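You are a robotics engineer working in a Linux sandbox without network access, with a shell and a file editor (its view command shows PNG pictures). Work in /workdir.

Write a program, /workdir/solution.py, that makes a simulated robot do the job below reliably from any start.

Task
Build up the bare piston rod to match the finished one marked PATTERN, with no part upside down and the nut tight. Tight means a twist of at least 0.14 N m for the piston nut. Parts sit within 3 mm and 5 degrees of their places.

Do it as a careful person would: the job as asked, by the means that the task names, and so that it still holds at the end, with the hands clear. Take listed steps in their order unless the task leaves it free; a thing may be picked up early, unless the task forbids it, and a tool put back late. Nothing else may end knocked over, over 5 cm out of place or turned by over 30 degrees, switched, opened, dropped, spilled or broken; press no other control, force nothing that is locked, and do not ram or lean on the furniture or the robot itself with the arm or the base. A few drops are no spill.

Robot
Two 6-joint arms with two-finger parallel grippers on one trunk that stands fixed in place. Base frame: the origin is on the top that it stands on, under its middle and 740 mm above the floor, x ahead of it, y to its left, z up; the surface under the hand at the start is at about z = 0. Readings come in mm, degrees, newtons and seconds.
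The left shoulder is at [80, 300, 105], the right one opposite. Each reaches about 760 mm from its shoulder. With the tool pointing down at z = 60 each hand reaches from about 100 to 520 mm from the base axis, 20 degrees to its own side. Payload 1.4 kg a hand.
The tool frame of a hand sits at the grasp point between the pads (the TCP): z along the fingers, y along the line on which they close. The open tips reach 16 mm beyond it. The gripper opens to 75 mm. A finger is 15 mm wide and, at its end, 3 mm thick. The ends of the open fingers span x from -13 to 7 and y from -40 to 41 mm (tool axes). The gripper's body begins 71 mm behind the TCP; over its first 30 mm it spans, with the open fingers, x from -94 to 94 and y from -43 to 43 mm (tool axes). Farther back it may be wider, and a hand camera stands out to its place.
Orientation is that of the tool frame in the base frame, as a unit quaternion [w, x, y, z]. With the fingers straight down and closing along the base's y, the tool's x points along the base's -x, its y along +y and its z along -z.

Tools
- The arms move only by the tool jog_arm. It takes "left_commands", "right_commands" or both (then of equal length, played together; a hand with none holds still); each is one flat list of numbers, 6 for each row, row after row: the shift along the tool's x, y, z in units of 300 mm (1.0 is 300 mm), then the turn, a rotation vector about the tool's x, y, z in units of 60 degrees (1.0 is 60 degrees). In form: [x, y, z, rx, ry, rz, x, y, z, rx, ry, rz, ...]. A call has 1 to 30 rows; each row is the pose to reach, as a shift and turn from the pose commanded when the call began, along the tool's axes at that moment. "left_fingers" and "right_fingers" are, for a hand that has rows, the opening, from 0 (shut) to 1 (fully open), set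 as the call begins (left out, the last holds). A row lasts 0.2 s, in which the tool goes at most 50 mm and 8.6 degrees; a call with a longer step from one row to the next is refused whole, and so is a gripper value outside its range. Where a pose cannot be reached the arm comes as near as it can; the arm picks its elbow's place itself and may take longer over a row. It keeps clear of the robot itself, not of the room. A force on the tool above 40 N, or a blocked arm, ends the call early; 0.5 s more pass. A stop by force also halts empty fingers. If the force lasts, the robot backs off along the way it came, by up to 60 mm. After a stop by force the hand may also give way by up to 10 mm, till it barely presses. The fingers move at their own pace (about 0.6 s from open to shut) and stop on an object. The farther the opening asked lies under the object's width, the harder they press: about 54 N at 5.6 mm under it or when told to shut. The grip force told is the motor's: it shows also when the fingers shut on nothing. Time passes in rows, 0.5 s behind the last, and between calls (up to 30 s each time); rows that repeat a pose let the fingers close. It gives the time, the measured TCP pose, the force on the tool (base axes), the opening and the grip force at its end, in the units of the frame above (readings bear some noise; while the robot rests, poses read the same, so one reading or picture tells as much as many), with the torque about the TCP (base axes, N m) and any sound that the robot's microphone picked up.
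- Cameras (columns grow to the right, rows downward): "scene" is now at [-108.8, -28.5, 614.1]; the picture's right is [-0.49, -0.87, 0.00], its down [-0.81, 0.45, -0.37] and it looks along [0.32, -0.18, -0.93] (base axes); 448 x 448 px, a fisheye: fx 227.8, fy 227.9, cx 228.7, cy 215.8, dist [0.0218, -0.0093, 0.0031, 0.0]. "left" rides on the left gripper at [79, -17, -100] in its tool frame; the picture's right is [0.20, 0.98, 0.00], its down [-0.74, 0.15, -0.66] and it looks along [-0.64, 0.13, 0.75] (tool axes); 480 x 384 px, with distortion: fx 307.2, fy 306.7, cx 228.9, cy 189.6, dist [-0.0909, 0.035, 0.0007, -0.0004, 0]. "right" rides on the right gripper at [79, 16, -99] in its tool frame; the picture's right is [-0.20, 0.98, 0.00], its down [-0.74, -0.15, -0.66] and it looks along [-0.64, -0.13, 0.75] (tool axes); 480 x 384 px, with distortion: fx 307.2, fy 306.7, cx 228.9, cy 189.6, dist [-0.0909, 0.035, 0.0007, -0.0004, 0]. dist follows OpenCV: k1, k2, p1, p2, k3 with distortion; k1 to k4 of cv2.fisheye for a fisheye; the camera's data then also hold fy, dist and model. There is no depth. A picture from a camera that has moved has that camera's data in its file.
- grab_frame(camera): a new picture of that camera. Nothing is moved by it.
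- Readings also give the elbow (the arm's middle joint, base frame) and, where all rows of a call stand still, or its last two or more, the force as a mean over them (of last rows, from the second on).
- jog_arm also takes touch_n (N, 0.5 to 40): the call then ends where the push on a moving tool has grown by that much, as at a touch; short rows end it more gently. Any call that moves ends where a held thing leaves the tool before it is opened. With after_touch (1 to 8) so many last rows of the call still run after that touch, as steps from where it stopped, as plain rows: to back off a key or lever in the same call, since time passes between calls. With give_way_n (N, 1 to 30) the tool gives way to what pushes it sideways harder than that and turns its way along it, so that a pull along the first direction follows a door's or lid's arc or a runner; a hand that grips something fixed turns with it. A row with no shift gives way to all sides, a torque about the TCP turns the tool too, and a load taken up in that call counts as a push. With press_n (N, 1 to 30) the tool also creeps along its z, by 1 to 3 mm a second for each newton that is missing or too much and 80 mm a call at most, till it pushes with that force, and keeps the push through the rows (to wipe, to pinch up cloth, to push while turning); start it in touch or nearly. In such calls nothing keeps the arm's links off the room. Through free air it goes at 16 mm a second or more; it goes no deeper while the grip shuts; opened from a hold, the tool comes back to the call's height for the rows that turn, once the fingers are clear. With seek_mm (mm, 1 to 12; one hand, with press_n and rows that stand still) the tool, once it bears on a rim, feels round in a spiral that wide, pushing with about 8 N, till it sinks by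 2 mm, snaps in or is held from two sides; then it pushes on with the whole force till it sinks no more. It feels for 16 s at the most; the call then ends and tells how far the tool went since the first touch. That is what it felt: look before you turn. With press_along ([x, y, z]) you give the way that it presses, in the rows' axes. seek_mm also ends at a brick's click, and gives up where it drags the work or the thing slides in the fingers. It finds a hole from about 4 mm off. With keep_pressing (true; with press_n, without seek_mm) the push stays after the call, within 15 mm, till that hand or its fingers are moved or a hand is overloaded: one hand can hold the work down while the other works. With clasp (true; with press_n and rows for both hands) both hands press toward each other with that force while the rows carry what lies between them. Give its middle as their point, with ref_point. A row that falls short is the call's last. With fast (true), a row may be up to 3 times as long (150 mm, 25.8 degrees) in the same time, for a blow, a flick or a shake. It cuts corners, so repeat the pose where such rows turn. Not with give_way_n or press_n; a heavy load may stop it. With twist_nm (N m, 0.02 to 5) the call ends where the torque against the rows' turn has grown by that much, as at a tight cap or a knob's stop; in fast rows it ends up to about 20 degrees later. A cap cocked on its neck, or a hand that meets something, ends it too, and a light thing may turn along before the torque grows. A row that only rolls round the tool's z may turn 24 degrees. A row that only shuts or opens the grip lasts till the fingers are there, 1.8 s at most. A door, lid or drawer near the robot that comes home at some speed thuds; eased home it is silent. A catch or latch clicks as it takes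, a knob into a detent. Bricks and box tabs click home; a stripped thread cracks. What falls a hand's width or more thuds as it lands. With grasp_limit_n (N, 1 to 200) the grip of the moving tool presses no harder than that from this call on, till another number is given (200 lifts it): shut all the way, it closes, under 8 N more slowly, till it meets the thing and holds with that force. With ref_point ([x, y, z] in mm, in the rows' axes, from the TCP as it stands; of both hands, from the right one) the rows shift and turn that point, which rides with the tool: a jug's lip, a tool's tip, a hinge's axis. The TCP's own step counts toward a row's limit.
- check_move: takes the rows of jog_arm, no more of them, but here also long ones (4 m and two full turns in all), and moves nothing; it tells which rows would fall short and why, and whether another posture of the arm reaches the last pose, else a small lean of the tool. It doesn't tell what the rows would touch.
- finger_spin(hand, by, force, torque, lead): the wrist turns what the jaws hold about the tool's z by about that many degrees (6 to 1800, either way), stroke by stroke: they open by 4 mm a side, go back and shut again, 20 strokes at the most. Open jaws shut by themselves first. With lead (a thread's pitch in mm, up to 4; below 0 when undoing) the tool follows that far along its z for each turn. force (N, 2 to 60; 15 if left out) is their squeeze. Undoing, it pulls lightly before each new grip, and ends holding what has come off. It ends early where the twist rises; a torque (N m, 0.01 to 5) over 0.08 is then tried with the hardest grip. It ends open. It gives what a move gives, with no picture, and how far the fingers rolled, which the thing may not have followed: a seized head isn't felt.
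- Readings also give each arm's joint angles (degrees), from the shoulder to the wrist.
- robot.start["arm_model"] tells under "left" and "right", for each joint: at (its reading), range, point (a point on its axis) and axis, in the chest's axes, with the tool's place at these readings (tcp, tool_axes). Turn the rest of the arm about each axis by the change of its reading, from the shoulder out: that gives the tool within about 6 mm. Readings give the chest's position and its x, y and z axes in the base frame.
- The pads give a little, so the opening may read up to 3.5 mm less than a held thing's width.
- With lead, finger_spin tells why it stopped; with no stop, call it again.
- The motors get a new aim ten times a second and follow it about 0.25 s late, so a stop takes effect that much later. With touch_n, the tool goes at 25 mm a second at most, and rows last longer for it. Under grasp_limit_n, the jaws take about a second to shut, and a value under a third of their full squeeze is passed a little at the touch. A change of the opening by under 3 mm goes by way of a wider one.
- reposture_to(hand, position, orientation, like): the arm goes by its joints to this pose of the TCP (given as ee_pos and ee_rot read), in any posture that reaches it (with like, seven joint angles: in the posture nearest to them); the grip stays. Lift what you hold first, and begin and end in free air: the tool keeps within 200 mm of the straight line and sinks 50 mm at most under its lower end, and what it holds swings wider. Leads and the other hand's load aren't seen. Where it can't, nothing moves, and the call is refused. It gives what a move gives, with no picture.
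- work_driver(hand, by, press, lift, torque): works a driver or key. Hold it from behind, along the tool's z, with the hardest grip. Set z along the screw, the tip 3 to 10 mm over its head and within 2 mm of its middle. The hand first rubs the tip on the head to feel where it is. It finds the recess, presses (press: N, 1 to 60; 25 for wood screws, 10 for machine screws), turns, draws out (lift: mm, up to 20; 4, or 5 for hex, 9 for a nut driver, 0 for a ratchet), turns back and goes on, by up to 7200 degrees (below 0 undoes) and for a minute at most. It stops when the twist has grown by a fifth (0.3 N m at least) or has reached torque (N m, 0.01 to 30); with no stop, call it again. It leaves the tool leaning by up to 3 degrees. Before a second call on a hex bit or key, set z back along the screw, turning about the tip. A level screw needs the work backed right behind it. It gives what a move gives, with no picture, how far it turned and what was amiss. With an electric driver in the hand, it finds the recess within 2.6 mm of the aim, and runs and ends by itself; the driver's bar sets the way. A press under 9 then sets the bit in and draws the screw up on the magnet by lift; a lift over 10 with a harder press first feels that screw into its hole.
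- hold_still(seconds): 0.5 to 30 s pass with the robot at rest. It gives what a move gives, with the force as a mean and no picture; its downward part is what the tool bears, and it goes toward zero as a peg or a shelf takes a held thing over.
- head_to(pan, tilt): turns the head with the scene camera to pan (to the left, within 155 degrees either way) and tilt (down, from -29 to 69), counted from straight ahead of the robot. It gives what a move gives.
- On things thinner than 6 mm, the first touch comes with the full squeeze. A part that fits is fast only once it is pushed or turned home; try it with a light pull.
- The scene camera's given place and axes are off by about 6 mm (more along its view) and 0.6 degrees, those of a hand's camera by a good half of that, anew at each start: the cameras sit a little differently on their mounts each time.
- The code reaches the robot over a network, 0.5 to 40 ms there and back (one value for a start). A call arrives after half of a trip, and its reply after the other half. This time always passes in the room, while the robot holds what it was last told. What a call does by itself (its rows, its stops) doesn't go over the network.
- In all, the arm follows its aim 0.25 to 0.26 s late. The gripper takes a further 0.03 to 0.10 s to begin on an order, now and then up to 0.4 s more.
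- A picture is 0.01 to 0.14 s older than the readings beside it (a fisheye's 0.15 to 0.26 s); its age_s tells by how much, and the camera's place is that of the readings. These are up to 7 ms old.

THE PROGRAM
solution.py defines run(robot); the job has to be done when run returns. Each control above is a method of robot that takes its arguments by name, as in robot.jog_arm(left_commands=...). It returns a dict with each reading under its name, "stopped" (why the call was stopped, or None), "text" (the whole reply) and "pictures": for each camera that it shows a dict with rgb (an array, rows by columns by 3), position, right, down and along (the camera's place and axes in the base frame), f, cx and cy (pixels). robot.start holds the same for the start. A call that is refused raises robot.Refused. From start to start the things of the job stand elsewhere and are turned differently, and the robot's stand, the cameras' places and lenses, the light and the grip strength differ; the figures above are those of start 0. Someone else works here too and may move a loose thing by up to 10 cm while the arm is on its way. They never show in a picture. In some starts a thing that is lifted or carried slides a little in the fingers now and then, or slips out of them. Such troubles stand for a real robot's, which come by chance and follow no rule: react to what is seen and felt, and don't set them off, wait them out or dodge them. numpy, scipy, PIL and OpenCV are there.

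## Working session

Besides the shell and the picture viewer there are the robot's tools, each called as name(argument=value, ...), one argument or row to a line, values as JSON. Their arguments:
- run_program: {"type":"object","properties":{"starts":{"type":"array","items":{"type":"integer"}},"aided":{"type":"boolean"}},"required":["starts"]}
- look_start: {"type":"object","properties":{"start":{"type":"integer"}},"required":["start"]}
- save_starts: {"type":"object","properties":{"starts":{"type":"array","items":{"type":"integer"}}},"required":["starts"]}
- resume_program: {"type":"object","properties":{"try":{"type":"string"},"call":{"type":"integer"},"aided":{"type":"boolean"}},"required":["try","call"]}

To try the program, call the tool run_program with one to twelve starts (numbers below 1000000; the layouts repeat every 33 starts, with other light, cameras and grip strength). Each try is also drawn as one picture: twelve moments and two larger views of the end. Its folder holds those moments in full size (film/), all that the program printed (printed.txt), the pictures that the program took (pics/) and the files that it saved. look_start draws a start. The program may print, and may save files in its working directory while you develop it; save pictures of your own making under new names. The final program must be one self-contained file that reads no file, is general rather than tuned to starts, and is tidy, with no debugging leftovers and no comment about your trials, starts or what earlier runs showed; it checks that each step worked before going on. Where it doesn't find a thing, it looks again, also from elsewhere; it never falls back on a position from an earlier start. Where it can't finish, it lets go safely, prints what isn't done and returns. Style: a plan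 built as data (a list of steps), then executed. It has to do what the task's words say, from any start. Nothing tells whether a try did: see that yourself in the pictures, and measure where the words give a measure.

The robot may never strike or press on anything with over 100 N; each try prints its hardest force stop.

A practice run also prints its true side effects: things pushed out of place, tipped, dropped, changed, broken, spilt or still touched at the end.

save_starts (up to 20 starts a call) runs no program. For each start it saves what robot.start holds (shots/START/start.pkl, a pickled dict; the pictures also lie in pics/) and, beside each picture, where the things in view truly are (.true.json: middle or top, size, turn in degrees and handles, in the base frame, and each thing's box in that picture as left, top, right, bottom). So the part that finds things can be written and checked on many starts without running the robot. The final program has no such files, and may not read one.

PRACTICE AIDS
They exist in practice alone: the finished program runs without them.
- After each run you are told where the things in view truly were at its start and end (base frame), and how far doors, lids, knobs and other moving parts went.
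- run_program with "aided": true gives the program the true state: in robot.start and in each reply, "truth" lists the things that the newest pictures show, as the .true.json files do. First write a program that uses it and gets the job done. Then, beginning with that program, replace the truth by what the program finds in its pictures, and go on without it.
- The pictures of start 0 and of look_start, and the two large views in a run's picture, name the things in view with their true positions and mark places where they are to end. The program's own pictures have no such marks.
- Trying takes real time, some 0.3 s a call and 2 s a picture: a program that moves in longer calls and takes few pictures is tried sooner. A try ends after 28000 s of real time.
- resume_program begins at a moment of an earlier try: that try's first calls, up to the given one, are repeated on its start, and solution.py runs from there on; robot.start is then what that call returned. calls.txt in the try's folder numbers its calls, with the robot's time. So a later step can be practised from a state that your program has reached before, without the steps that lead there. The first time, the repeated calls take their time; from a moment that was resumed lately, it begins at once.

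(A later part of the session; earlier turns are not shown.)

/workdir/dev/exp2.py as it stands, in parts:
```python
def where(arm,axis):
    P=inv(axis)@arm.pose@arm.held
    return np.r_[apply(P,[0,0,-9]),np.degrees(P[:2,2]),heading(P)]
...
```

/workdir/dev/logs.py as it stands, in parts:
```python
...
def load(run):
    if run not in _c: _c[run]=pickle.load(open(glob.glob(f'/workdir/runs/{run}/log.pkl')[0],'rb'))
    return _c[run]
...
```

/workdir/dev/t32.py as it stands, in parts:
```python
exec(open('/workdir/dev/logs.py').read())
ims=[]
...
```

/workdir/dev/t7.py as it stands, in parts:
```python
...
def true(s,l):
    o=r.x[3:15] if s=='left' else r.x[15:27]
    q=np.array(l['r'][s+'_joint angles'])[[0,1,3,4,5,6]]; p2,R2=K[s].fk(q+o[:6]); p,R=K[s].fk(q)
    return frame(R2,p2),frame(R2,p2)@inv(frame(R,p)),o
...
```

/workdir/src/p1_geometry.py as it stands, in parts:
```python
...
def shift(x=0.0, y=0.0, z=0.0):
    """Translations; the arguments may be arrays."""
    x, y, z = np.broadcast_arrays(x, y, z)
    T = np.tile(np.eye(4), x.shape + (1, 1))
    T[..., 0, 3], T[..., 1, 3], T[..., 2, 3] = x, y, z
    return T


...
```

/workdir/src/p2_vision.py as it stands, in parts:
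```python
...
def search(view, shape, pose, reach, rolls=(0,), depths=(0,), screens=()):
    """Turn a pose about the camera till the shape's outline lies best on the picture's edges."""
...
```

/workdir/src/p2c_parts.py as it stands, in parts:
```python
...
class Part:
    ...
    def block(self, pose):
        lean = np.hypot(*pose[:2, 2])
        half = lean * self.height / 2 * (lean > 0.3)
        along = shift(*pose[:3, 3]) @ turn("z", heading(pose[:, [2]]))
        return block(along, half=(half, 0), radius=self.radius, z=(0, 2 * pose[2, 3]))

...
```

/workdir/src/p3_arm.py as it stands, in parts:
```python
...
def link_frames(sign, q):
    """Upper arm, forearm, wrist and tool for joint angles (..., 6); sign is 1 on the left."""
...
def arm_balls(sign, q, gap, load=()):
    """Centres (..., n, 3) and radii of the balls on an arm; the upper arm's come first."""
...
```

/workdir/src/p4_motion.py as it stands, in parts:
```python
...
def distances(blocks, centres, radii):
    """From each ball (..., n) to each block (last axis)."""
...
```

```bash
cd /workdir && cat src/p6_skills.py dev/harness.py dev/exp1.py dev/exp2.py dev/exp3.py dev/exp4.py dev/logs.py dev/fake.py dev/env.py dev/state.py dev/show.py dev/build.sh
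```

```text
# ------------------------------------------------------------- handling parts

LIFT = 70.0
AZIMUTHS = np.arange(0.0, 360.0, 6.0)


def grip_on(part, azimuth, pitch, pinch=None):
    """The tool's pose in the part's frame; `pinch` is how far over its middle and how far along the fingers."""
    height, depth = pinch or part.pinch
    return shift(z=height) @ aim(azimuth, pitch) @ shift(x=2, z=-depth)


def upright(pose):
    return shift(*pose[:3, 3]) @ turn("z", heading(pose))


def hover_height(part):
    return ROD_TOP + 12 + part.height / 2


def rod_ways(arm, part, grip):
    """For each turn about the rod, the tool's poses from over the rod down to the part's seat, and their rating."""
    heights = np.linspace(hover_height(part), part.seat, 4)
    ways = arm.rig.room.stand @ shift(z=heights) @ turn("z", AZIMUTHS)[:, None] @ grip
    return ways, arm.comfort(ways, part.width + 10, ("rod", "clutter", part))


def choose_grasp(rig, part, pitches, pinch=None, for_rod=True):
    """The best arm and tool pose for taking a part from the table, with their rating."""
    options = []
    for arm, pitch in itertools.product(rig.arms.values(), pitches):
        azimuths = np.arange(0.0, 360.0, 60.0) if part.flats else AZIMUTHS
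        goals = upright(rig.room.loose[part]) @ grip_on(part, azimuths, pitch, pinch)
        rating = arm.comfort(shift(z=[0, 30, LIFT]) @ goals[:, None], opening_for(part), ("table", part))
        later = rod_ways(arm, part, grip_on(part, 0, pitch))[1].max() if for_rod else rating.max()
        options.append((min(rating.max(), later) + 0.05 * (rating.max() + later), arm, goals[rating.argmax()]))
    return max(options, key=lambda option: option[0])


def opening_for(part):
    return min(2 * part.radius + 18, FULL_OPENING)


def close_on(arm, part, pose, width):
    """Shut the fingers on a part that lies at this pose."""
    held = inv(arm.pose) @ pose
    arm.set_fingers(0)
    if not width - 5 < arm.gap < width + 3.5:
        raise Trouble(f"the fingers missed the {part.name}")
    axis = held[:3, 2]
    arm.part, arm.held = part, shift(y=-held[1, 3]) @ about(held[:3, 3], swing(axis, axis * [1, 0, 1])) @ held


def pick_up(rig, part, arm, goal, width):
    """Take a part from the table; it is looked at once more from right above."""
    room = rig.room
    arm.other.park()
    grip = inv(upright(room.loose[part])) @ goal
    arm.travel(shift(z=LIFT) @ goal, FULL_OPENING)
    if part not in notice(rig, arm.look()) or np.linalg.norm(room.loose[part][:2, 3] - goal[:2, 3]) > 25:
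        raise Trouble(f"the {part.name} has been moved")
    place = upright(room.loose[part])
    twist = wrap(heading(place @ grip @ inv(goal)), 60) if part.flats else 0
    goal = place @ turn("z", twist - heading(place @ grip @ inv(goal))) @ grip
    way = shift(z=[0, 30]) @ goal
    if arm.clearance(arm.joints_for(way), opening_for(part), ("table", part)).min() < 1:
        raise Trouble(f"something lies too near the {part.name}")
    arm.set_fingers(opening_for(part))
    arm.settle(shift(z=part.height / 2 + 6) @ goal, 1.5)
    arm.settle(goal)
    fit = fit_edges([arm.look()], part.shape, room.loose[part], (3, 3, 2, 0.5, 0.5, 5), (6, 4, 3, 2, 1.5))
    debug("at grasp", part.name, round(fit.quality, 2), to_vector(inv(room.loose[part]) @ fit.pose), to_vector(inv(goal) @ arm.pose), arm.reading("force"))
    close_on(arm, part, fit.pose if fit.quality > 0.4 else room.loose[part], width)
    del room.loose[part]
    arm.glide(shift(z=LIFT) @ goal, 6)
    measure_held(arm, arm.look())


def measure_held(arm, view):
    """Fit the held part in a picture of its own hand's camera."""
    part = arm.part
    spread = (2.5, 2.5, 3, 1.5, 1.5, 10 if part.flats else 0.01)
    fit = fit_edges([view], part.shape, arm.pose @ arm.held, spread, (6, 4, 3, 2, 1.5, 1.5))
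    held = inv(arm.pose) @ fit.pose
    debug("in hand", part.name, round(fit.quality, 2), round(fit.seen, 2), to_vector(held @ inv(arm.held) @ shift(*arm.held[:3, 3])) - np.r_[arm.held[:3, 3], 0, 0, 0], held[:3, 3], held[:3, 2], arm.gap)
    if fit.quality > 0.3:
        arm.held = held
    return fit


def let_go(arm, opening):
    arm.set_fingers(opening)
    arm.part = None


def choose_handover(giver, taker):
    """Where the giver holds the gland out, and the taker's grip on it, fingers crossed."""
    rng, n, best = giver.rig.rng, 6000, (0, None, None)
    places = shift(rng.uniform(130, 430, n), rng.uniform(-220, 220, n), rng.uniform(110, 330, n))
    glands = places @ turn("z", rng.uniform(-180, 180, n)) @ turn("y", rng.uniform(40, 140, n)) @ turn("z", rng.uniform(-180, 180, n))
    giving = glands[:, None] @ inv(giver.held) @ shift(z=[0, -45])
    reached = giver.slack(giver.joints_for(giving)).min(1) > 8
    glands, giving = glands[reached], giving[reached]
    for cross in (90, -90):
        grip = grip_on(GLAND, heading(inv(giver.held)[:, [1]]) - 90 + cross, -50)
        taking = glands[:, None] @ shift(z=[0, 45]) @ grip
        for i in np.flatnonzero(taker.slack(taker.joints_for(taking)).min(1) > 8)[:150]:
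            ways = [(giver, giver.joints_for(giving[i])), (taker, taker.joints_for(taking[i]))]
            room = min(arm.clearance(q, FULL_OPENING, ("other arm",)).min() for arm, q in ways)
            balls = [arm_balls(arm.sign, q[0], 66) for arm, q in ways]
            apart = ball_gap(balls[0][0][:12], balls[0][1][:12], *balls[1]), ball_gap(balls[1][0][:12], balls[1][1][:12], *balls[0])
            rating = min(min(arm.slack(q).min() for arm, q in ways), 20) + min(room, *apart, 40) - glands[i, 2, 3] / 15
            if min(room, *apart) > 20 and rating > best[0]:
                best = rating, giving[i, 0], grip
    if best[1] is None:
        raise Trouble("the hands find no place to meet")
    debug("handover", best[0], to_vector(best[1] @ giver.held))
    return best[1:]


def hand_over(giver):
    """Pass the gland to the other hand, which takes it by its other end."""
    taker = giver.other
    offer, grip = choose_handover(giver, taker)
    giver.travel(offer)
    measure_held(giver, giver.look())
    gland = giver.pose @ giver.held
    taker.travel(gland @ shift(z=45) @ grip, FULL_OPENING)
    for back in (14, 0):
        view = taker.look()
        fit = fit_edges([view], GLAND.shape, search(view, GLAND.shape, gland, 25), (5, 5, 5, 1.5, 1.5, 0.01), (5, 4, 3, 2, 1.5))
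        debug("taker sees", round(fit.quality, 2), round(fit.seen, 2), to_vector(inv(gland) @ fit.pose))
        if fit.quality < 0.3:
            raise Trouble("the gland is not seen in the other hand")
        gland = fit.pose
        taker.settle(gland @ shift(z=back) @ grip)
        debug("   taker miss", to_vector(inv(gland @ shift(z=back) @ grip) @ taker.pose))
    close_on(taker, GLAND, gland, GLAND.width)
    let_go(giver, FULL_OPENING)
    giver.glide(giver.pose @ shift(z=-45))
    measure_held(taker, taker.look())
    giver.park()
    return taker


def sight_rod(room, view, guess, screens=(), reach=16):
    """The stand's pose as this picture shows it: the rod's end and the plate are found first, each by itself."""
    whole = stand_shape(3, room.seated)
    head = Shape(1).cylinder(5.6, THREAD_FOOT, ROD_TOP, (False, True), chamfer=0.5)
    for part in set(room.seated) & {PISTON, RING}:
        part.added_to(head, part.seat)
    top = apply(search(view, head, guess, reach, screens=screens), ROD_TOP * UP)
    foot = search(view, plate_shape(3), guess, reach, screens=[*screens, (whole, guess @ shift(z=12))])[:3, 3]
    start = shift(*top) @ swing(guess[:3, 2], top - foot) @ shift(*-guess[:3, 3]) @ guess @ shift(z=-ROD_TOP)
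    return fit_edges([view], whole, start, (4, 4, 2, 1, 1, 1), (4, 3, 2, 1.5, 1.5), screens, prior=guess)


def bring_over_rod(arm):
    """Hold the part just over the rod's end; gives its frame there, lowered to the foot of the stand."""
    part, stand = arm.part, arm.rig.room.stand
    arm.other.park()
    ways, rating = rod_ways(arm, part, inv(arm.held))
    if rating.max() <= 0:
        raise Trouble(f"the {part.name} cannot be brought to the rod in this grip")
    over, azimuth = ways[rating.argmax(), 0], AZIMUTHS[rating.argmax()]
    aside = shift(*unit(-over[:3, 2] * [1, 1, 0]) * (1.5 * part.radius + 14)) @ over
    arm.travel(aside)
    view = arm.look()
    measure_held(arm, view)
    fit = sight_rod(arm.rig.room, view, stand, [(part.shape, arm.pose @ arm.held)])
    debug("rod", round(fit.quality, 2), to_vector(inv(stand @ shift(z=ROD_TOP)) @ fit.pose @ shift(z=ROD_TOP)))
    axis = fit.pose @ turn("z", azimuth)
    arm.settle(axis @ shift(z=hover_height(part)) @ inv(arm.held))
    return fit.pose, azimuth


import pickle,time,traceback,base64,zlib
np.set_printoptions(precision=1,suppress=True,linewidth=200)
LOG=[]; T0=time.time()
def debug(*a): print(f'[{len(LOG)}]',*[np.round(x,2) if isinstance(x,float) else x for x in a],flush=True)
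_call,_look,_picture=Rig.call,Arm.look,Rig.picture
def _slim(r): return {k:v for k,v in r.items() if k not in('pictures','arm_model')}
def call(self,control,**a):
    try: r=_call(self,control,**a)
    except Trouble: LOG.append(dict(control=control,args=a,r=None)); raise
    LOG.append(dict(control=control,args=a,r=_slim(r))); return r
def picture(self,camera):
    g=self.robot.grab_frame(camera=camera); LOG.append(dict(control='grab',cam=camera,pic=g['pictures'][camera],r=_slim(g))); return g['pictures'][camera]
def look(self,*a):
    v=_look(self,*a); room=self.rig.room
    LOG[-1].update(tool=self.pose,mount=self.mount,gap=self.gap,part=self.part and self.part.name,held=self.held,stand=room.stand,seated=[p.name for p in room.seated],where=sys._getframe(1).f_code.co_name,state=dump(self.rig)); return v
import sys
Rig.call,Arm.look,Rig.picture=call,look,picture
def dump(rig):
    L=lambda T:np.asarray(T).tolist()
    return dict(stand=L(rig.room.stand),pattern=L(rig.room.pattern),loose={p.name:L(T) for p,T in rig.room.loose.items()},seated=[p.name for p in rig.room.seated],
        arms={s:dict(mount=L(a.mount),offsets=L(a.offsets),part=a.part and a.part.name,held=L(a.held)) for s,a in rig.arms.items()})
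def restore(rig,d):
    P={p.name:p for p in PARTS}; P[None]=None
    rig.room=Room(np.array(d['stand']),np.array(d['pattern'])); rig.room.loose={P[n]:np.array(T) for n,T in d['loose'].items()}; rig.room.seated=[P[n] for n in d['seated']]
    for s,a in rig.arms.items():
        e=d['arms'][s]; a.mount,a.offsets,a.part,a.held=np.array(e['mount']),np.array(e['offsets']),P[e['part']],np.array(e['held'])
def guarded(main):
    def run(robot):
        try: main(robot)
        except Exception as e:
            print('CRASH',repr(e)[:200],[(f.name,f.lineno) for f in traceback.extract_tb(e.__traceback__)][-4:])
        finally:
            pickle.dump(LOG,open('log.pkl','wb')); print('calls',len(LOG),'real',round(time.time()-T0))
    return run
def resumed(robot):
    class Shim:
        def __getattr__(s,n): return getattr(robot,n)
    s=Shim(); pic=dict(rgb=np.zeros((8,8,3),np.uint8),position=[0,0,0],right=[1,0,0],down=[0,1,0],along=[0,0,1],f=1,fy=1,cx=0,cy=0,dist=[0]*5,model='radial')
    rng=[[-148,173],[-88,118],[0,0],[2,175],[-88,88],[2,178],[-118,118]]
    s.start=dict(robot.start,pictures=dict(left=pic,right=pic),arm_model={k:dict(range=RANGES[k]) for k in SIDES})
    if 'left_ee_pos' not in s.start: s.start.update({k:v for k,v in robot.hold_still(seconds=.5).items() if k!='pictures'})
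    rig=Rig(s); restore(rig,STATE); return rig
RANGES={'left': [[-148.0, 173.0], [-88.0, 118.0], [0.0, 0.0], [2.0, 175.0], [-88.0, 88.0], [2.0, 178.0], [-118.0, 118.0]], 'right': [[-148.0, 173.0], [-88.0, 118.0], [0.0, 0.0], [2.0, 175.0], [-88.0, 88.0], [2.0, 178.0], [-118.0, 118.0]]}
def where(arm,axis):
    P=inv(axis)@arm.pose@arm.held
    return np.r_[apply(P,[0,0,-arm.part.height/2]),np.degrees(P[:2,2])]
def lower(arm,axis):
    part=arm.part; arm.look(); debug('over',where(arm,axis))
    for attempt in range(4):
        z=where(arm,axis)[2]+part.height/2
        goal=max(part.seat-3,z-40) if part is not NUT else 199
        arm.jog(line_of(arm.pose,axis@shift(z=goal)@inv(arm.held),3),touch_n=7)
        debug('down to',goal-part.height/2,where(arm,axis),arm.reading('force'),arm.rig.state['stopped'],arm.gap)
        z=where(arm,axis)[2]+part.height/2
        if z<part.seat+1.5 or part is NUT: break
        if z>goal+4:
            arm.send(np.zeros((5,6)),press_n=8,seek_mm=4,press_along=(-arm.pose[2,:3]).tolist())
            debug('seek',where(arm,axis),arm.reading('force'),arm.rig.state['stopped'],arm.rig.state['text'][:260])
            if where(arm,axis)[2]+part.height/2<part.seat+1.5: break
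    arm.look()
    let_go(arm,part.width+12); arm.rig.room.seated.append(part)
    back=unit(-arm.pose[:3,2]*[1,1,0])
    arm.glide(shift(*(back*(part.radius+30)+5*UP))@arm.pose); arm.look()
@guarded
def run(robot):
    rig=Rig(robot); find_the_stands(rig)
    for arm in rig.arms.values(): calibrate(rig,arm)
    debug('cal',rig.calibration.values,np.sqrt(np.mean(rig.calibration.misfit(rig.calibration.values)**2)))
    find_parts(rig); debug({p.name:T[:3,3].round() for p,T in rig.room.loose.items()})
    for part in PARTS:
        for attempt in range(3):
            try:
                find_parts(rig,[part])
                if part is GLAND: r,arm,goal=choose_grasp(rig,part,(-15,0,15,30),(11,4),False)
                else: r,arm,goal=choose_grasp(rig,part,(-20,-25,-30,-35))
                debug(part.name,r,arm.side)
                pick_up(rig,part,arm,goal,54 if part is GLAND else part.width); break
            except Trouble as e:
                debug('trouble',e)
                if arm.gap<10: arm.set_fingers(75); arm.glide(shift(z=60)@arm.pose)
        if part is GLAND: arm=hand_over(arm)
        lower(arm,bring_over_rod(arm))
    for arm in rig.arms.values(): arm.park()
def where(arm,axis):
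    P=inv(axis)@arm.pose@arm.held
    return np.r_[apply(P,[0,0,-9]),np.degrees(P[:2,2]),heading(P)]
def tr(rig): return [(t['centre'],t['yaw'],t['tilt'],{k:v for k,v in t.items() if k not in('centre','yaw','tilt','name','size','box','foot_top_z')}) for t in rig.state.get('truth',[]) if 'nut' in t['name']]
def extra(rig): return [l for l in rig.state['text'].split('\n') if not l.startswith(('left_','right_','chest','head','clock','left joints','right joints','truth'))]
@guarded
def run(robot):
    rig=resumed(robot); room=rig.room; part=NUT
    r,arm,goal=choose_grasp(rig,part,(-20,-25,-30,-35)); pick_up(rig,part,arm,goal,part.width)
    stand,az=bring_over_rod(arm); axis=stand@turn('z',az)
    arm.settle(axis@shift(z=206)@inv(arm.held),.6); debug(where(arm,axis),tr(rig))
    v=arm.look(); measure_held(arm,v); f=fit_edges([v],stand_shape(3,room.seated),stand,(2,2,1,.5,.5,.5),(5,4,3,2,1.5),[(NUT.shape,arm.pose@arm.held)]); axis=f.pose@turn('z',az); debug('again',f.quality,where(arm,axis))
    arm.settle(axis@shift(z=206)@inv(arm.held),.5)
    for z in (202,199,196):
        arm.jog(line_of(arm.pose,axis@shift(z=z)@inv(arm.held),2)); debug(z,where(arm,axis),arm.reading('force'),tr(rig),extra(rig))
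    arm.look()
    let_go(arm,31); back=unit(-arm.pose[:3,2]*[1,1,0]); nut=arm.pose@arm.held
    arm.glide(shift(*(back*30+15*UP))@arm.pose); v=arm.look()
    fit=fit_edges([v],NUT.shape,nut,(2,2,2,1,1,8),(6,4,3,2,1.5)); debug('nut',fit.quality,to_vector(inv(room.stand)@fit.pose),tr(rig))
    yaw=heading(inv(room.stand)@fit.pose)
    best=(0,)
    for a in rig.arms.values():
        for p in (30,35,40,45):
            for a0 in yaw+np.arange(0,360,60.):
                ways=room.stand@shift(z=195)@grip_on(NUT,a0-np.arange(0,121,15.),p,(6,6))
                r=a.comfort(ways[None],31,('rod','clutter'))[0]
                if r>best[0]: best=(r,a,p,a0)
    debug(best[0],best[1].side,best[2:]); _,a,p,a0=best
    a.other.park(); arm=a
    G=lambda az,z:room.stand@shift(z=z)@grip_on(NUT,az,p,(6,6))
    arm.travel(G(a0,199)@shift(z=-45),31); v=arm.look()
    f=sight_rod(room,v,room.stand); debug('side',f.quality,to_vector(inv(room.stand@shift(z=194))@f.pose@shift(z=194))); room.stand=f.pose
    arm.settle(G(a0,199)@shift(z=-20)); arm.settle(G(a0,199)); arm.look(); z=199
    for k in range(6):
        arm.set_fingers(0); debug('shut',arm.gap,arm.reading('force'),arm.reading('torque'),tr(rig),extra(rig))
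        arm.jog(G(a0-np.arange(7.5,121,7.5),z-3)); debug('turned',arm.gap,to_vector(inv(G(a0-120,z))@arm.pose),arm.reading('force'),np.array(arm.reading('torque'))*100,tr(rig),extra(rig))
        arm.look()
        arm.set_fingers(31); arm.jog(G(a0-np.arange(120-7.5,-1,-7.5),z)); arm.settle(G(a0,z))
def tr(rig): return [(t['centre'][2],t['yaw']) for t in rig.state.get('truth',[]) if 'nut' in t['name']]
def extra(rig): return [l for l in rig.state['text'].split('\n') if not l.startswith(('left_','right_','chest','head','clock','left joints','right joints','truth'))]
@guarded
def run(robot):
    rig=resumed(robot); room=rig.room; arm=rig.arms['right']; a0=109.87; p=45
    G=lambda az,z:room.stand@shift(z=z)@grip_on(NUT,az,p,(6,6))
    def show(tag,az): debug(tag,arm.gap,arm.reading('grasp_force'),'lag %.1f'%heading(inv(room.stand)@arm.pose@inv(inv(room.stand)@G(az,z))),arm.reading('force'),'tz',arm.reading('torque')[2],tr(rig),extra(rig))
    z=196
    for k in range(12):
        arm.set_fingers(0); arm.jog(G(a0-np.arange(7.5,121,7.5),z-.5)); show(k,a0-120); z-=.5
        arm.set_fingers(31); arm.jog(G(a0-np.arange(120-7.5,-1,-7.5),z)); arm.settle(G(a0,z),1.5)
    arm.look()
    for k in range(4):
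        arm.set_fingers(0); base=arm.pose
        for s in range(1,21):
            arm.send([to_vector(inv(G(a0-6*s+6,z))@G(a0-6*s,z))/[300,300,300,60,60,60]]); show((k,s),a0-6*s) if k or s%4==0 else 0
            if abs(arm.reading('torque')[2])>1.2 or arm.gap>20: break
        else:
            arm.set_fingers(31); arm.jog(G(a0-np.arange(120-7.5,-1,-7.5),z)); arm.settle(G(a0,z),1.5); continue
        break
    arm.set_fingers(31); show('open',a0)
@guarded
def run(robot):
    rig=Rig(robot); find_the_stands(rig); rng=np.random.default_rng(1); out=[]
    for arm in rig.arms.values(): arm.park()
    arm=rig.arms['right']
    for centre,n in(((60,-300),260),((0,0),120)):
        arm.travel(shift(220,-300 if centre[0] else -120,130)@aim(20,10)); k=0
        while k<n:
            a=rng.uniform(-180,180); r=rng.uniform(60,200)
            T=shift(centre[0]+r*np.cos(np.radians(a)),centre[1]+r*np.sin(np.radians(a)),rng.uniform(20,100))@aim(rng.uniform(-180,180),rng.uniform(-40,45)); q=arm.joints_for(T)
            if arm.slack(q)<3 or np.abs(q[0])>110: continue
            c=arm.clearance(q[None],75,('table',))[0]
            if not -15<c<60: continue
            way=arm.tool_at(np.linspace(arm.joints,q,7)[1:]); k+=1
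            try: g=robot.check_move(right_commands=(to_vector(inv(arm.read_pose)@way)/[300,300,300,60,60,60]).ravel().tolist())
            except robot.Refused as e: g=dict(text='REFUSED '+str(e))
            out.append((q,c,{k:v for k,v in g.items() if k not in('pictures','truth')}))
    pickle.dump(out,open('probe.pkl','wb'))
exec(open('/workdir/dev/fake.py').read())
P_={p.name:p for p in PARTS}
_c={}
def load(run):
    if run not in _c: _c[run]=pickle.load(open(glob.glob(f'/workdir/runs/{run}/log.pkl')[0],'rb'))
    return _c[run]
def vw(l):
    v=View(l['pic'],l['tool']@l['mount']); hand=Shape(1)
    for body in [FINGER_HULL*[1,s,1]+[0,s*l['gap']/2,0] for s in(-1,1)]+[RACK_HULL]: v.cover(body,l['tool'],7); hand.hull(body)
    v.screens.append((hand,l['tool'])); return v
def room_of(l):
    d=l['state']; r=Room(np.array(d['stand']),np.array(d['pattern'])); r.loose={P_[n]:np.array(T) for n,T in d['loose'].items()}; r.seated=[P_[n] for n in d['seated']]; return r
def crop(v,items,c,half=60,scale=4,label=''):
    c=np.clip(np.round(c).astype(int),half,v.size-half); im=draw(v,items,scale,(c[0]-half,c[1]-half,c[0]+half,c[1]+half)).copy(); cv2.putText(im,label,(3,14),0,.5,(255,0,0)); return im
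def px(v,shape,pose,screens=()):
    p=outline_in(v,shape,pose,screens)[1]; return p[v.frames(p)]
def truth(l,part): 
    t=[t for t in l['r'].get('truth',[]) if N[t['name']] is part]; return t[0] if t else None
exec(open('/workdir/dev/env.py').read())
N={'cylinder gland':GLAND,'stop tube':TUBE,'banded piston':PISTON,'cushion ring':RING,'piston nut':NUT}
STANDS=pickle.load(open('/workdir/dev/stands.pkl','rb'))
class FR: pass
def fake(k):
    r=FR(); r.start=pickle.load(open(f'/workdir/shots/{k}/start.pkl','rb')); rig=Rig(r); rig.room=Room(*STANDS[k])
    for f in glob.glob(f'/workdir/shots/{k}/pics/*.true.json'):
        for t in json.load(open(f)).get('things',[]):
            p=N[t['name']]; rig.room.loose[p]=shift(*t['centre'])@turn('z',t['yaw']+30)@turn('x',t['tilt'])
    return rig
import pickle,glob,sys,json,time,os
sys.path.insert(0,'/workdir/dev')
for f in sorted(glob.glob('/workdir/src/p*.py')): exec(compile(open(f).read(),f,'exec'))
from geo import draw,sheet
np.set_printoptions(precision=2,suppress=True,linewidth=200)
def use(name): exec(compile(open(f'/workdir/dev/{name}.py').read().split("\nif __name__")[0],name,'exec'),globals())
import sys,pickle,glob
L=pickle.load(open(glob.glob(f'/workdir/runs/{sys.argv[1]}*/log.pkl')[0],'rb')); n=int(sys.argv[2])
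i=max(i for i,l in enumerate(L[:n]) if 'state' in l); print('state of call',i+1,L[i]['where'],file=sys.stderr)
open('/workdir/dev/state_.py','w').write('STATE='+repr(L[i]['state'])+'\n')
import sys,pickle,glob,cv2,numpy as np
sys.path.insert(0,'/workdir/dev'); from geo import sheet
ims=[]
for a in sys.argv[3:]:
    run,idx=a.split(':'); L=pickle.load(open(glob.glob(f'/workdir/runs/{run}*/log.pkl')[0],'rb')); G=[i for i,l in enumerate(L) if l['control']=='grab']
    for i in idx.split(','):
        i=int(i); i=G[i] if i<0 else max(g for g in G if g<i); im=cv2.resize(L[i]['pic']['rgb'],None,fx=float(sys.argv[2]),fy=float(sys.argv[2]),interpolation=cv2.INTER_CUBIC); cv2.putText(im,f"{run}:{i+1} {L[i].get('where','')}",(3,14),0,.5,(255,0,0)); ims.append(im)
sheet(ims,int(sys.argv[1]))
#!/bin/bash
cd /workdir; cat src/p[1-8]*.py dev/harness.py "$@" > solution.py; python -c "import solution"
```

```bash
cd /workdir && cat > dev/t33.py <<'E'
exec(open('/workdir/dev/logs.py').read())
D=pickle.load(open('runs/015_start1/probe.pkl','rb'))
print(D[0][2].keys())
import collections
c=collections.Counter()
import re
for q,cl,g in D: c[re.sub(r'[-\d.]+','#',g['text'])[:260]]+=1
for k,v in c.most_common(12): print(v,repr(k))
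E
python dev/t33.py
```

```text
dict_keys(['stopped', 'text', 'every row is in reach'])
226 'every row is in reach'
34 "right hand would fall short: row # (row #: the arm would meet the robot's body; short by # mm and # degrees; no clear posture reaches the last pose from here; it does with the tool turned by [#, #, #] degrees about the base axes)"
25 "right hand would fall short: row #, # (row #: the arm would meet the robot's body; short by # mm and # degrees; no clear posture reaches the last pose from here; it does with the tool turned by [#, #, #] degrees about the base axes)"
24 "right hand would fall short: row #, # (row #: the arm would meet the robot's body; short by # mm and # degrees; no clear posture reaches the last pose from here)"
15 "right hand would fall short: row #, #, # (row #: the arm would meet the robot's body; short by # mm and # degrees; no clear posture reaches the last pose from here; it does with the tool turned by [#, #, #] degrees about the base axes)"
15 "right hand would fall short: row # (row #: the arm would meet the robot's body; short by # mm and # degrees; no clear posture reaches the last pose from here)"
14 "right hand would fall short: row #, #, # (row #: the arm would meet the robot's body; short by # mm and # degrees; no clear posture reaches the last pose from here)"
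9 "right hand would fall short: row #, #, #, # (row #: the arm would meet the robot's body; short by # mm and # degrees; no clear posture reaches the last pose from here; it does with the tool turned by [#, #, #] degrees about the base axes)"
4 "right hand would fall short: row #, # (row #: the arm would meet the robot's body; short by # mm and # degrees; another posture of the arm reaches the last pose)"
3 'right hand would fall short: row # (row #: joint # at its end (# is at the shoulder); short by # mm and # degrees; another posture of the arm reaches the last pose)'
3 "right hand would fall short: row # (row #: the arm would meet the robot's body; short by # mm and # degrees; another posture of the arm reaches the last pose)"
2 "right hand would fall short: row #, #, # (row #: the arm would meet the robot's body; short by # mm and # degrees; another posture of the arm reaches the last pose)"
```

```bash
cd /workdir && cat > dev/t33.py <<'E'
exec(open('/workdir/dev/logs.py').read())
import re
D=pickle.load(open('runs/015_start1/probe.pkl','rb'))
rows=[]
for q,cl,g in D:
    t=g['text']; m=re.search(r'row ([\d, ]+) \(',t)
    bad=bool(m) and '6' in m.group(1) and 'body' in t
    s=re.search(r'short by ([\d.]+) mm',t)
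    rows.append((q,cl,bad,float(s.group(1)) if s else 0,t))
for name,R in(('base',rows[:260]),('post',rows[260:])):
    print(name)
    for lo in range(-15,60,5):
        r=[x for x in R if lo<=x[1]<lo+5]; print(lo,len(r),sum(x[2] for x in r),[x[3] for x in r if x[2]][:14])
for x in rows[:260]:
    if x[2] and x[1]>22: print(x[0].round(),round(x[1]),link_frames(-1,x[0])[3][:3,3].round(),x[4][28:110])
E
python dev/t33.py
```

```text
base
-15 25 24 [6.0, 11.0, 12.0, 24.0, 4.0, 18.0, 18.0, 28.0, 14.0, 26.0, 18.0, 13.0, 37.0, 16.0]
-10 21 20 [15.0, 45.0, 27.0, 10.0, 46.0, 17.0, 23.0, 21.0, 21.0, 17.0, 12.0, 14.0, 17.0, 34.0]
-5 24 22 [11.0, 33.0, 6.0, 12.0, 24.0, 27.0, 24.0, 23.0, 9.0, 56.0, 6.0, 9.0, 24.0, 15.0]
0 28 21 [8.0, 11.0, 22.0, 6.0, 5.0, 48.0, 11.0, 25.0, 5.0, 9.0, 9.0, 36.0, 19.0, 8.0]
5 21 14 [6.0, 8.0, 27.0, 4.0, 25.0, 4.0, 11.0, 6.0, 18.0, 16.0, 21.0, 14.0, 53.0, 11.0]
10 18 11 [6.0, 33.0, 14.0, 14.0, 11.0, 23.0, 9.0, 9.0, 13.0, 4.0, 10.0]
15 15 5 [54.0, 15.0, 23.0, 44.0, 21.0]
20 16 3 [7.0, 26.0, 3.0]
25 18 2 [27.0, 11.0]
30 17 3 [13.0, 49.0, 19.0]
35 9 2 [13.0, 30.0]
40 13 0 []
45 7 0 []
50 16 0 []
55 12 1 [58.0]
post
-15 13 6 [29.0, 30.0, 3.0, 22.0, 3.0, 23.0]
-10 10 9 [27.0, 44.0, 14.0, 16.0, 7.0, 46.0, 3.0, 12.0, 6.0]
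-5 7 0 []
0 12 3 [3.0, 10.0, 22.0]
5 5 1 [12.0]
10 16 2 [34.0, 38.0]
15 10 0 []
20 4 0 []
25 9 0 []
30 9 0 []
35 7 0 []
40 7 0 []
45 2 0 []
50 6 0 []
55 3 0 []
[-60. -24. 138.  68.  93. -59.] 29 [  83. -435.   65.]  row 6 (row 6: the arm would meet the robot's body; short by 27.0 mm and 3.0 degre
[-95. -29. 139.  67.  81. -75.] 27 [  32. -441.   62.]  row 5, 6 (row 5: the arm would meet the robot's body; short by 11.0 mm and 2.0 de
[-107.  -38.  143.   63.   69.  -59.] 30 [  42. -438.   64.]  row 6 (row 6: the arm would meet the robot's body; short by 13.0 mm and 4.0 degre
[-95. -25. 142.  69.  64.  77.] 39 [ 159. -432.   82.]  row 6 (row 6: the arm would meet the robot's body; short by 13.0 mm and 115.0 deg
[ -0. -15. 146.  73.  57.  52.] 23 [ 135. -180.   79.]  row 6 (row 6: the arm would meet the robot's body; short by 7.0 mm and 6.0 degree
[-93. -22. 148.  56. 109. -84.] 30 [ -44. -437.   38.]  row 6 (row 6: the arm would meet the robot's body; short by 49.0 mm and 7.0 degre
[-97. -31. 147.  66.  72.  83.] 24 [ 138. -429.   61.]  row 6 (row 6: the arm would meet the robot's body; short by 26.0 mm and 237.0 deg
[ 27. -42. 157.  34. 119.  39.] 30 [ 246. -269.   34.]  row 3, 4, 5, 6 (row 3: the arm would meet the robot's body; short by 19.0 mm and 
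[-67. -26. 140.  69.  97. 109.] 36 [ 141. -435.   53.]  row 6 (row 6: the arm would meet the robot's body; short by 30.0 mm and 237.0 deg
[-90. -30. 146.  53. 133.  75.] 59 [ -24. -463.   55.]  row 6 (row 6: the arm would meet the robot's body; short by 58.0 mm and 302.0 deg
```

```bash
cd /workdir && cat > dev/t34.py <<'E'
exec(open('/workdir/dev/t33.py').read().split("for name,R")[0])
R=[x for x in rows[:260] if not(x[2] and re.search(r'and (\d{3,}|[3-9]\d)\.\d degre',x[4]))]
Q=np.array([x[0] for x in R]); bad=np.array([x[2] for x in R]); print(len(R),bad.sum())
c,r=arm_balls(-1,Q,75)
fr=link_frames(-1,Q)
from scipy.optimize import differential_evolution
def seg(c,a,b):
    d=b-a; t=(((c-a[:,None])*d[:,None]).sum(-1)/(d*d).sum(-1)[:,None]).clip(0,1); return np.linalg.norm(c-a[:,None]-t[...,None]*d[:,None],axis=-1)
def model(p,parts=False):
    Rb,zt,hx,hy,zp,Ru,x0,z0,xb=p
    B=np.array([block(shift(60+xb,-300),radius=Rb,z=(0,zt)),block(shift(60,-300),half=(hx,hy),z=(0,zp))])
    d=distances(B,c[:,10:],r[10:]).min(1)
    a=(fr[0]@[x0,0,z0,1])[:,:3]; b=(fr[0]@[x0,0,264,1])[:,:3]
    u=(seg(c[:,12:],a,b)-r[12:]-Ru).min(1)
    o=np.c_[d,u]
    return o if parts else o.min(1)
def loss(p):
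    m=model(p); return np.logaddexp(0,np.where(bad,m,-m)/3).sum()
res=differential_evolution(loss,[(30,110),(60,200),(20,80),(40,140),(5,90),(20,90),(-30,30),(-40,60),(-30,30)],seed=1,maxiter=60,popsize=10,tol=1e-3)
print(res.x,res.fun); m=model(res.x); print('miss',(bad&(m>0)).sum(),'false',(~bad&(m<0)).sum(),np.sort(m[bad])[-12:],np.sort(m[~bad])[:12]); print(np.bincount(model(res.x,True).argmin(1)[bad]))
for i in np.flatnonzero(bad&(m>4)): print(Q[i].round(),model(res.x,True)[i],fr[3][i][:3,3].round(),R[i][4][28:120])
E
python dev/t34.py
```

```text
254 122
[ 61.03 135.53  36.4  108.1   59.26  25.93  12.48 -26.52  -8.29] 42.11476070751032
miss 8 false 10 [-1.32 -1.16 -0.87 -0.76  0.06  0.36  0.97  1.13  1.25  1.6   6.73  7.23] [-14.86  -6.2   -4.05  -3.81  -3.58  -2.76  -2.74  -1.21  -1.08  -0.19   0.42   0.66]
[39 36 47]
[ -0. -15. 146.  73.  57.  52.] [14.65  6.73 10.93] [ 135. -180.   79.]  row 6 (row 6: the arm would meet the robot's body; short by 7.0 mm and 6.0 degrees; no clea
[ 27. -42. 157.  34. 119.  39.] [36.52  7.23 35.16] [ 246. -269.   34.]  row 3, 4, 5, 6 (row 3: the arm would meet the robot's body; short by 19.0 mm and 8.0 degree
```

```bash
cd /workdir && cat > dev/t35.py <<'E'
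exec(open('/workdir/dev/logs.py').read())
import collections
c=collections.Counter()
for k in range(33):
    for f in glob.glob(f'/workdir/shots/{k}/pics/*.true.json'):
        for t in json.load(open(f)).get('things',[]): c[t['name'],round(t['tilt'])]+=1
print(c)
L=load('010_start9')
for i,l in enumerate(L):
    if l.get('where') in('hand_over','lower') : print(i+1,l['where'],l['part'],l['gap'],l['held'][:3,3].round(1),l['held'][:3,2].round(2))
for i,l in enumerate(L):
    if l['control']=='jog_arm' and ('touch_n' in l['args'] or 'press_n' in l['args']): print(i+1,l['r']['stopped'],'|',[x for x in l['r']['text'].split('\n') if not x.startswith(('left_','right_','chest','head','clock','truth'))])
E
python dev/t35.py | cut -c1-420 | head -50
```

```text
Counter({('cylinder gland', 180): 84, ('stop tube', 0): 84, ('banded piston', 0): 81, ('cushion ring', 0): 81, ('piston nut', 0): 66})
61 hand_over gland 53.5 [-3.9 -1.  12.8] [-0.26  0.01  0.97]
63 hand_over None 75.0 [0. 0. 0.] [0. 0. 1.]
66 hand_over None 75.0 [0. 0. 0.] [0. 0. 1.]
71 hand_over gland 45.0 [-9.9  0.   9.5] [ 0.77 -0.   -0.64]
78 lower gland 45.0 [-10.5  -0.2  11. ] [ 0.76  0.04 -0.65]
84 lower gland 45.0 [-10.5  -0.2  11. ] [ 0.76  0.04 -0.65]
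87 lower None 58.0 [-10.5  -0.2  11. ] [ 0.76  0.04 -0.65]
105 lower stop tube 32.5 [-3.3 -1.2  5.9] [ 0.56  0.02 -0.83]
111 lower stop tube 32.5 [-3.3 -1.2  5.9] [ 0.56  0.02 -0.83]
114 lower None 46.5 [-3.3 -1.2  5.9] [ 0.56  0.02 -0.83]
138 lower piston 45.8 [-4.5 -0.3  8.5] [ 0.5   0.03 -0.87]
141 lower piston 45.8 [-4.5 -0.3  8.5] [ 0.5   0.03 -0.87]
144 lower None 57.8 [-4.5 -0.3  8.5] [ 0.5   0.03 -0.87]
165 lower cushion ring 24.8 [-4.4 -0.3 14.4] [ 0.58 -0.   -0.81]
167 lower cushion ring 24.8 [-4.4 -0.3 14.4] [ 0.58 -0.   -0.81]
170 lower None 37.8 [-4.4 -0.3 14.4] [ 0.58 -0.   -0.81]
191 lower nut 21.0 [-8.2  0.9 14. ] [ 0.55  0.   -0.83]
193 lower nut 21.0 [-8.2  0.9 14. ] [ 0.55  0.   -0.83]
196 lower None 31.0 [-8.2  0.9 14. ] [ 0.55  0.   -0.83]
79 None | ["right joints allow a turn about the tool's z of: [10.0, -220.0]"]
80 None | ["right joints allow a turn about the tool's z of: [10.0, -220.0]"]
81 None | ["right joints allow a turn about the tool's z of: [10.0, -220.0]"]
82 stopped in row 5 (right hand): the force on the tool changed by as much as was asked; the commanded pose now lies on the row's line, as far along as the tool got | ["right joints allow a turn about the tool's z of: [10.0, -220.0]", "stopped in row 5 (right hand): the force on the tool changed by as much as was asked; the commanded pose now lies on the row's line, as far along as the tool got"]
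83 None | ["right joints allow a turn about the tool's z of: [10.0, -230.0]", 'the right tool went since the first touch: [0.2, -0.4, -0.2]']
106 None | ["left joints allow a turn about the tool's z of: [10.0, -230.0]"]
107 None | ["left joints allow a turn about the tool's z of: [10.0, -230.0]"]
108 stopped in row 5 (left hand): it sank and bears again, or is held from two sides; the commanded pose is now the measured one | ["left joints allow a turn about the tool's z of: [10.0, -230.0]", 'the left tool went since the first touch: [0.5, -0.5, -34.2]', 'stopped in row 5 (left hand): it sank and bears again, or is held from two sides; the commanded pose is now the measured one']
109 stopped in row 3 (left hand): the force on the tool changed by as much as was asked; the commanded pose now lies on the row's line, as far along as the tool got | ["left joints allow a turn about the tool's z of: [10.0, -230.0]", "stopped in row 3 (left hand): the force on the tool changed by as much as was asked; the commanded pose now lies on the row's line, as far along as the tool got"]
110 None | ["left joints allow a turn about the tool's z of: [10.0, -230.0]", 'the left tool went since the first touch: [-1.1, -0.3, -0.3]']
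139 None | ["right joints allow a turn about the tool's z of: [230.0, -10.0]"]
140 stopped in row 10 (right hand): the force on the tool changed by as much as was asked; the commanded pose now lies on the row's line, as far along as the tool got | ["right joints allow a turn about the tool's z of: [230.0, -10.0]", "stopped in row 10 (right hand): the force on the tool changed by as much as was asked; the commanded pose now lies on the row's line, as far along as the tool got"]
166 None | ["right joints allow a turn about the tool's z of: [230.0, -10.0]"]
192 None | ["right joints allow a turn about the tool's z of: [230.0, -10.0]"]
```

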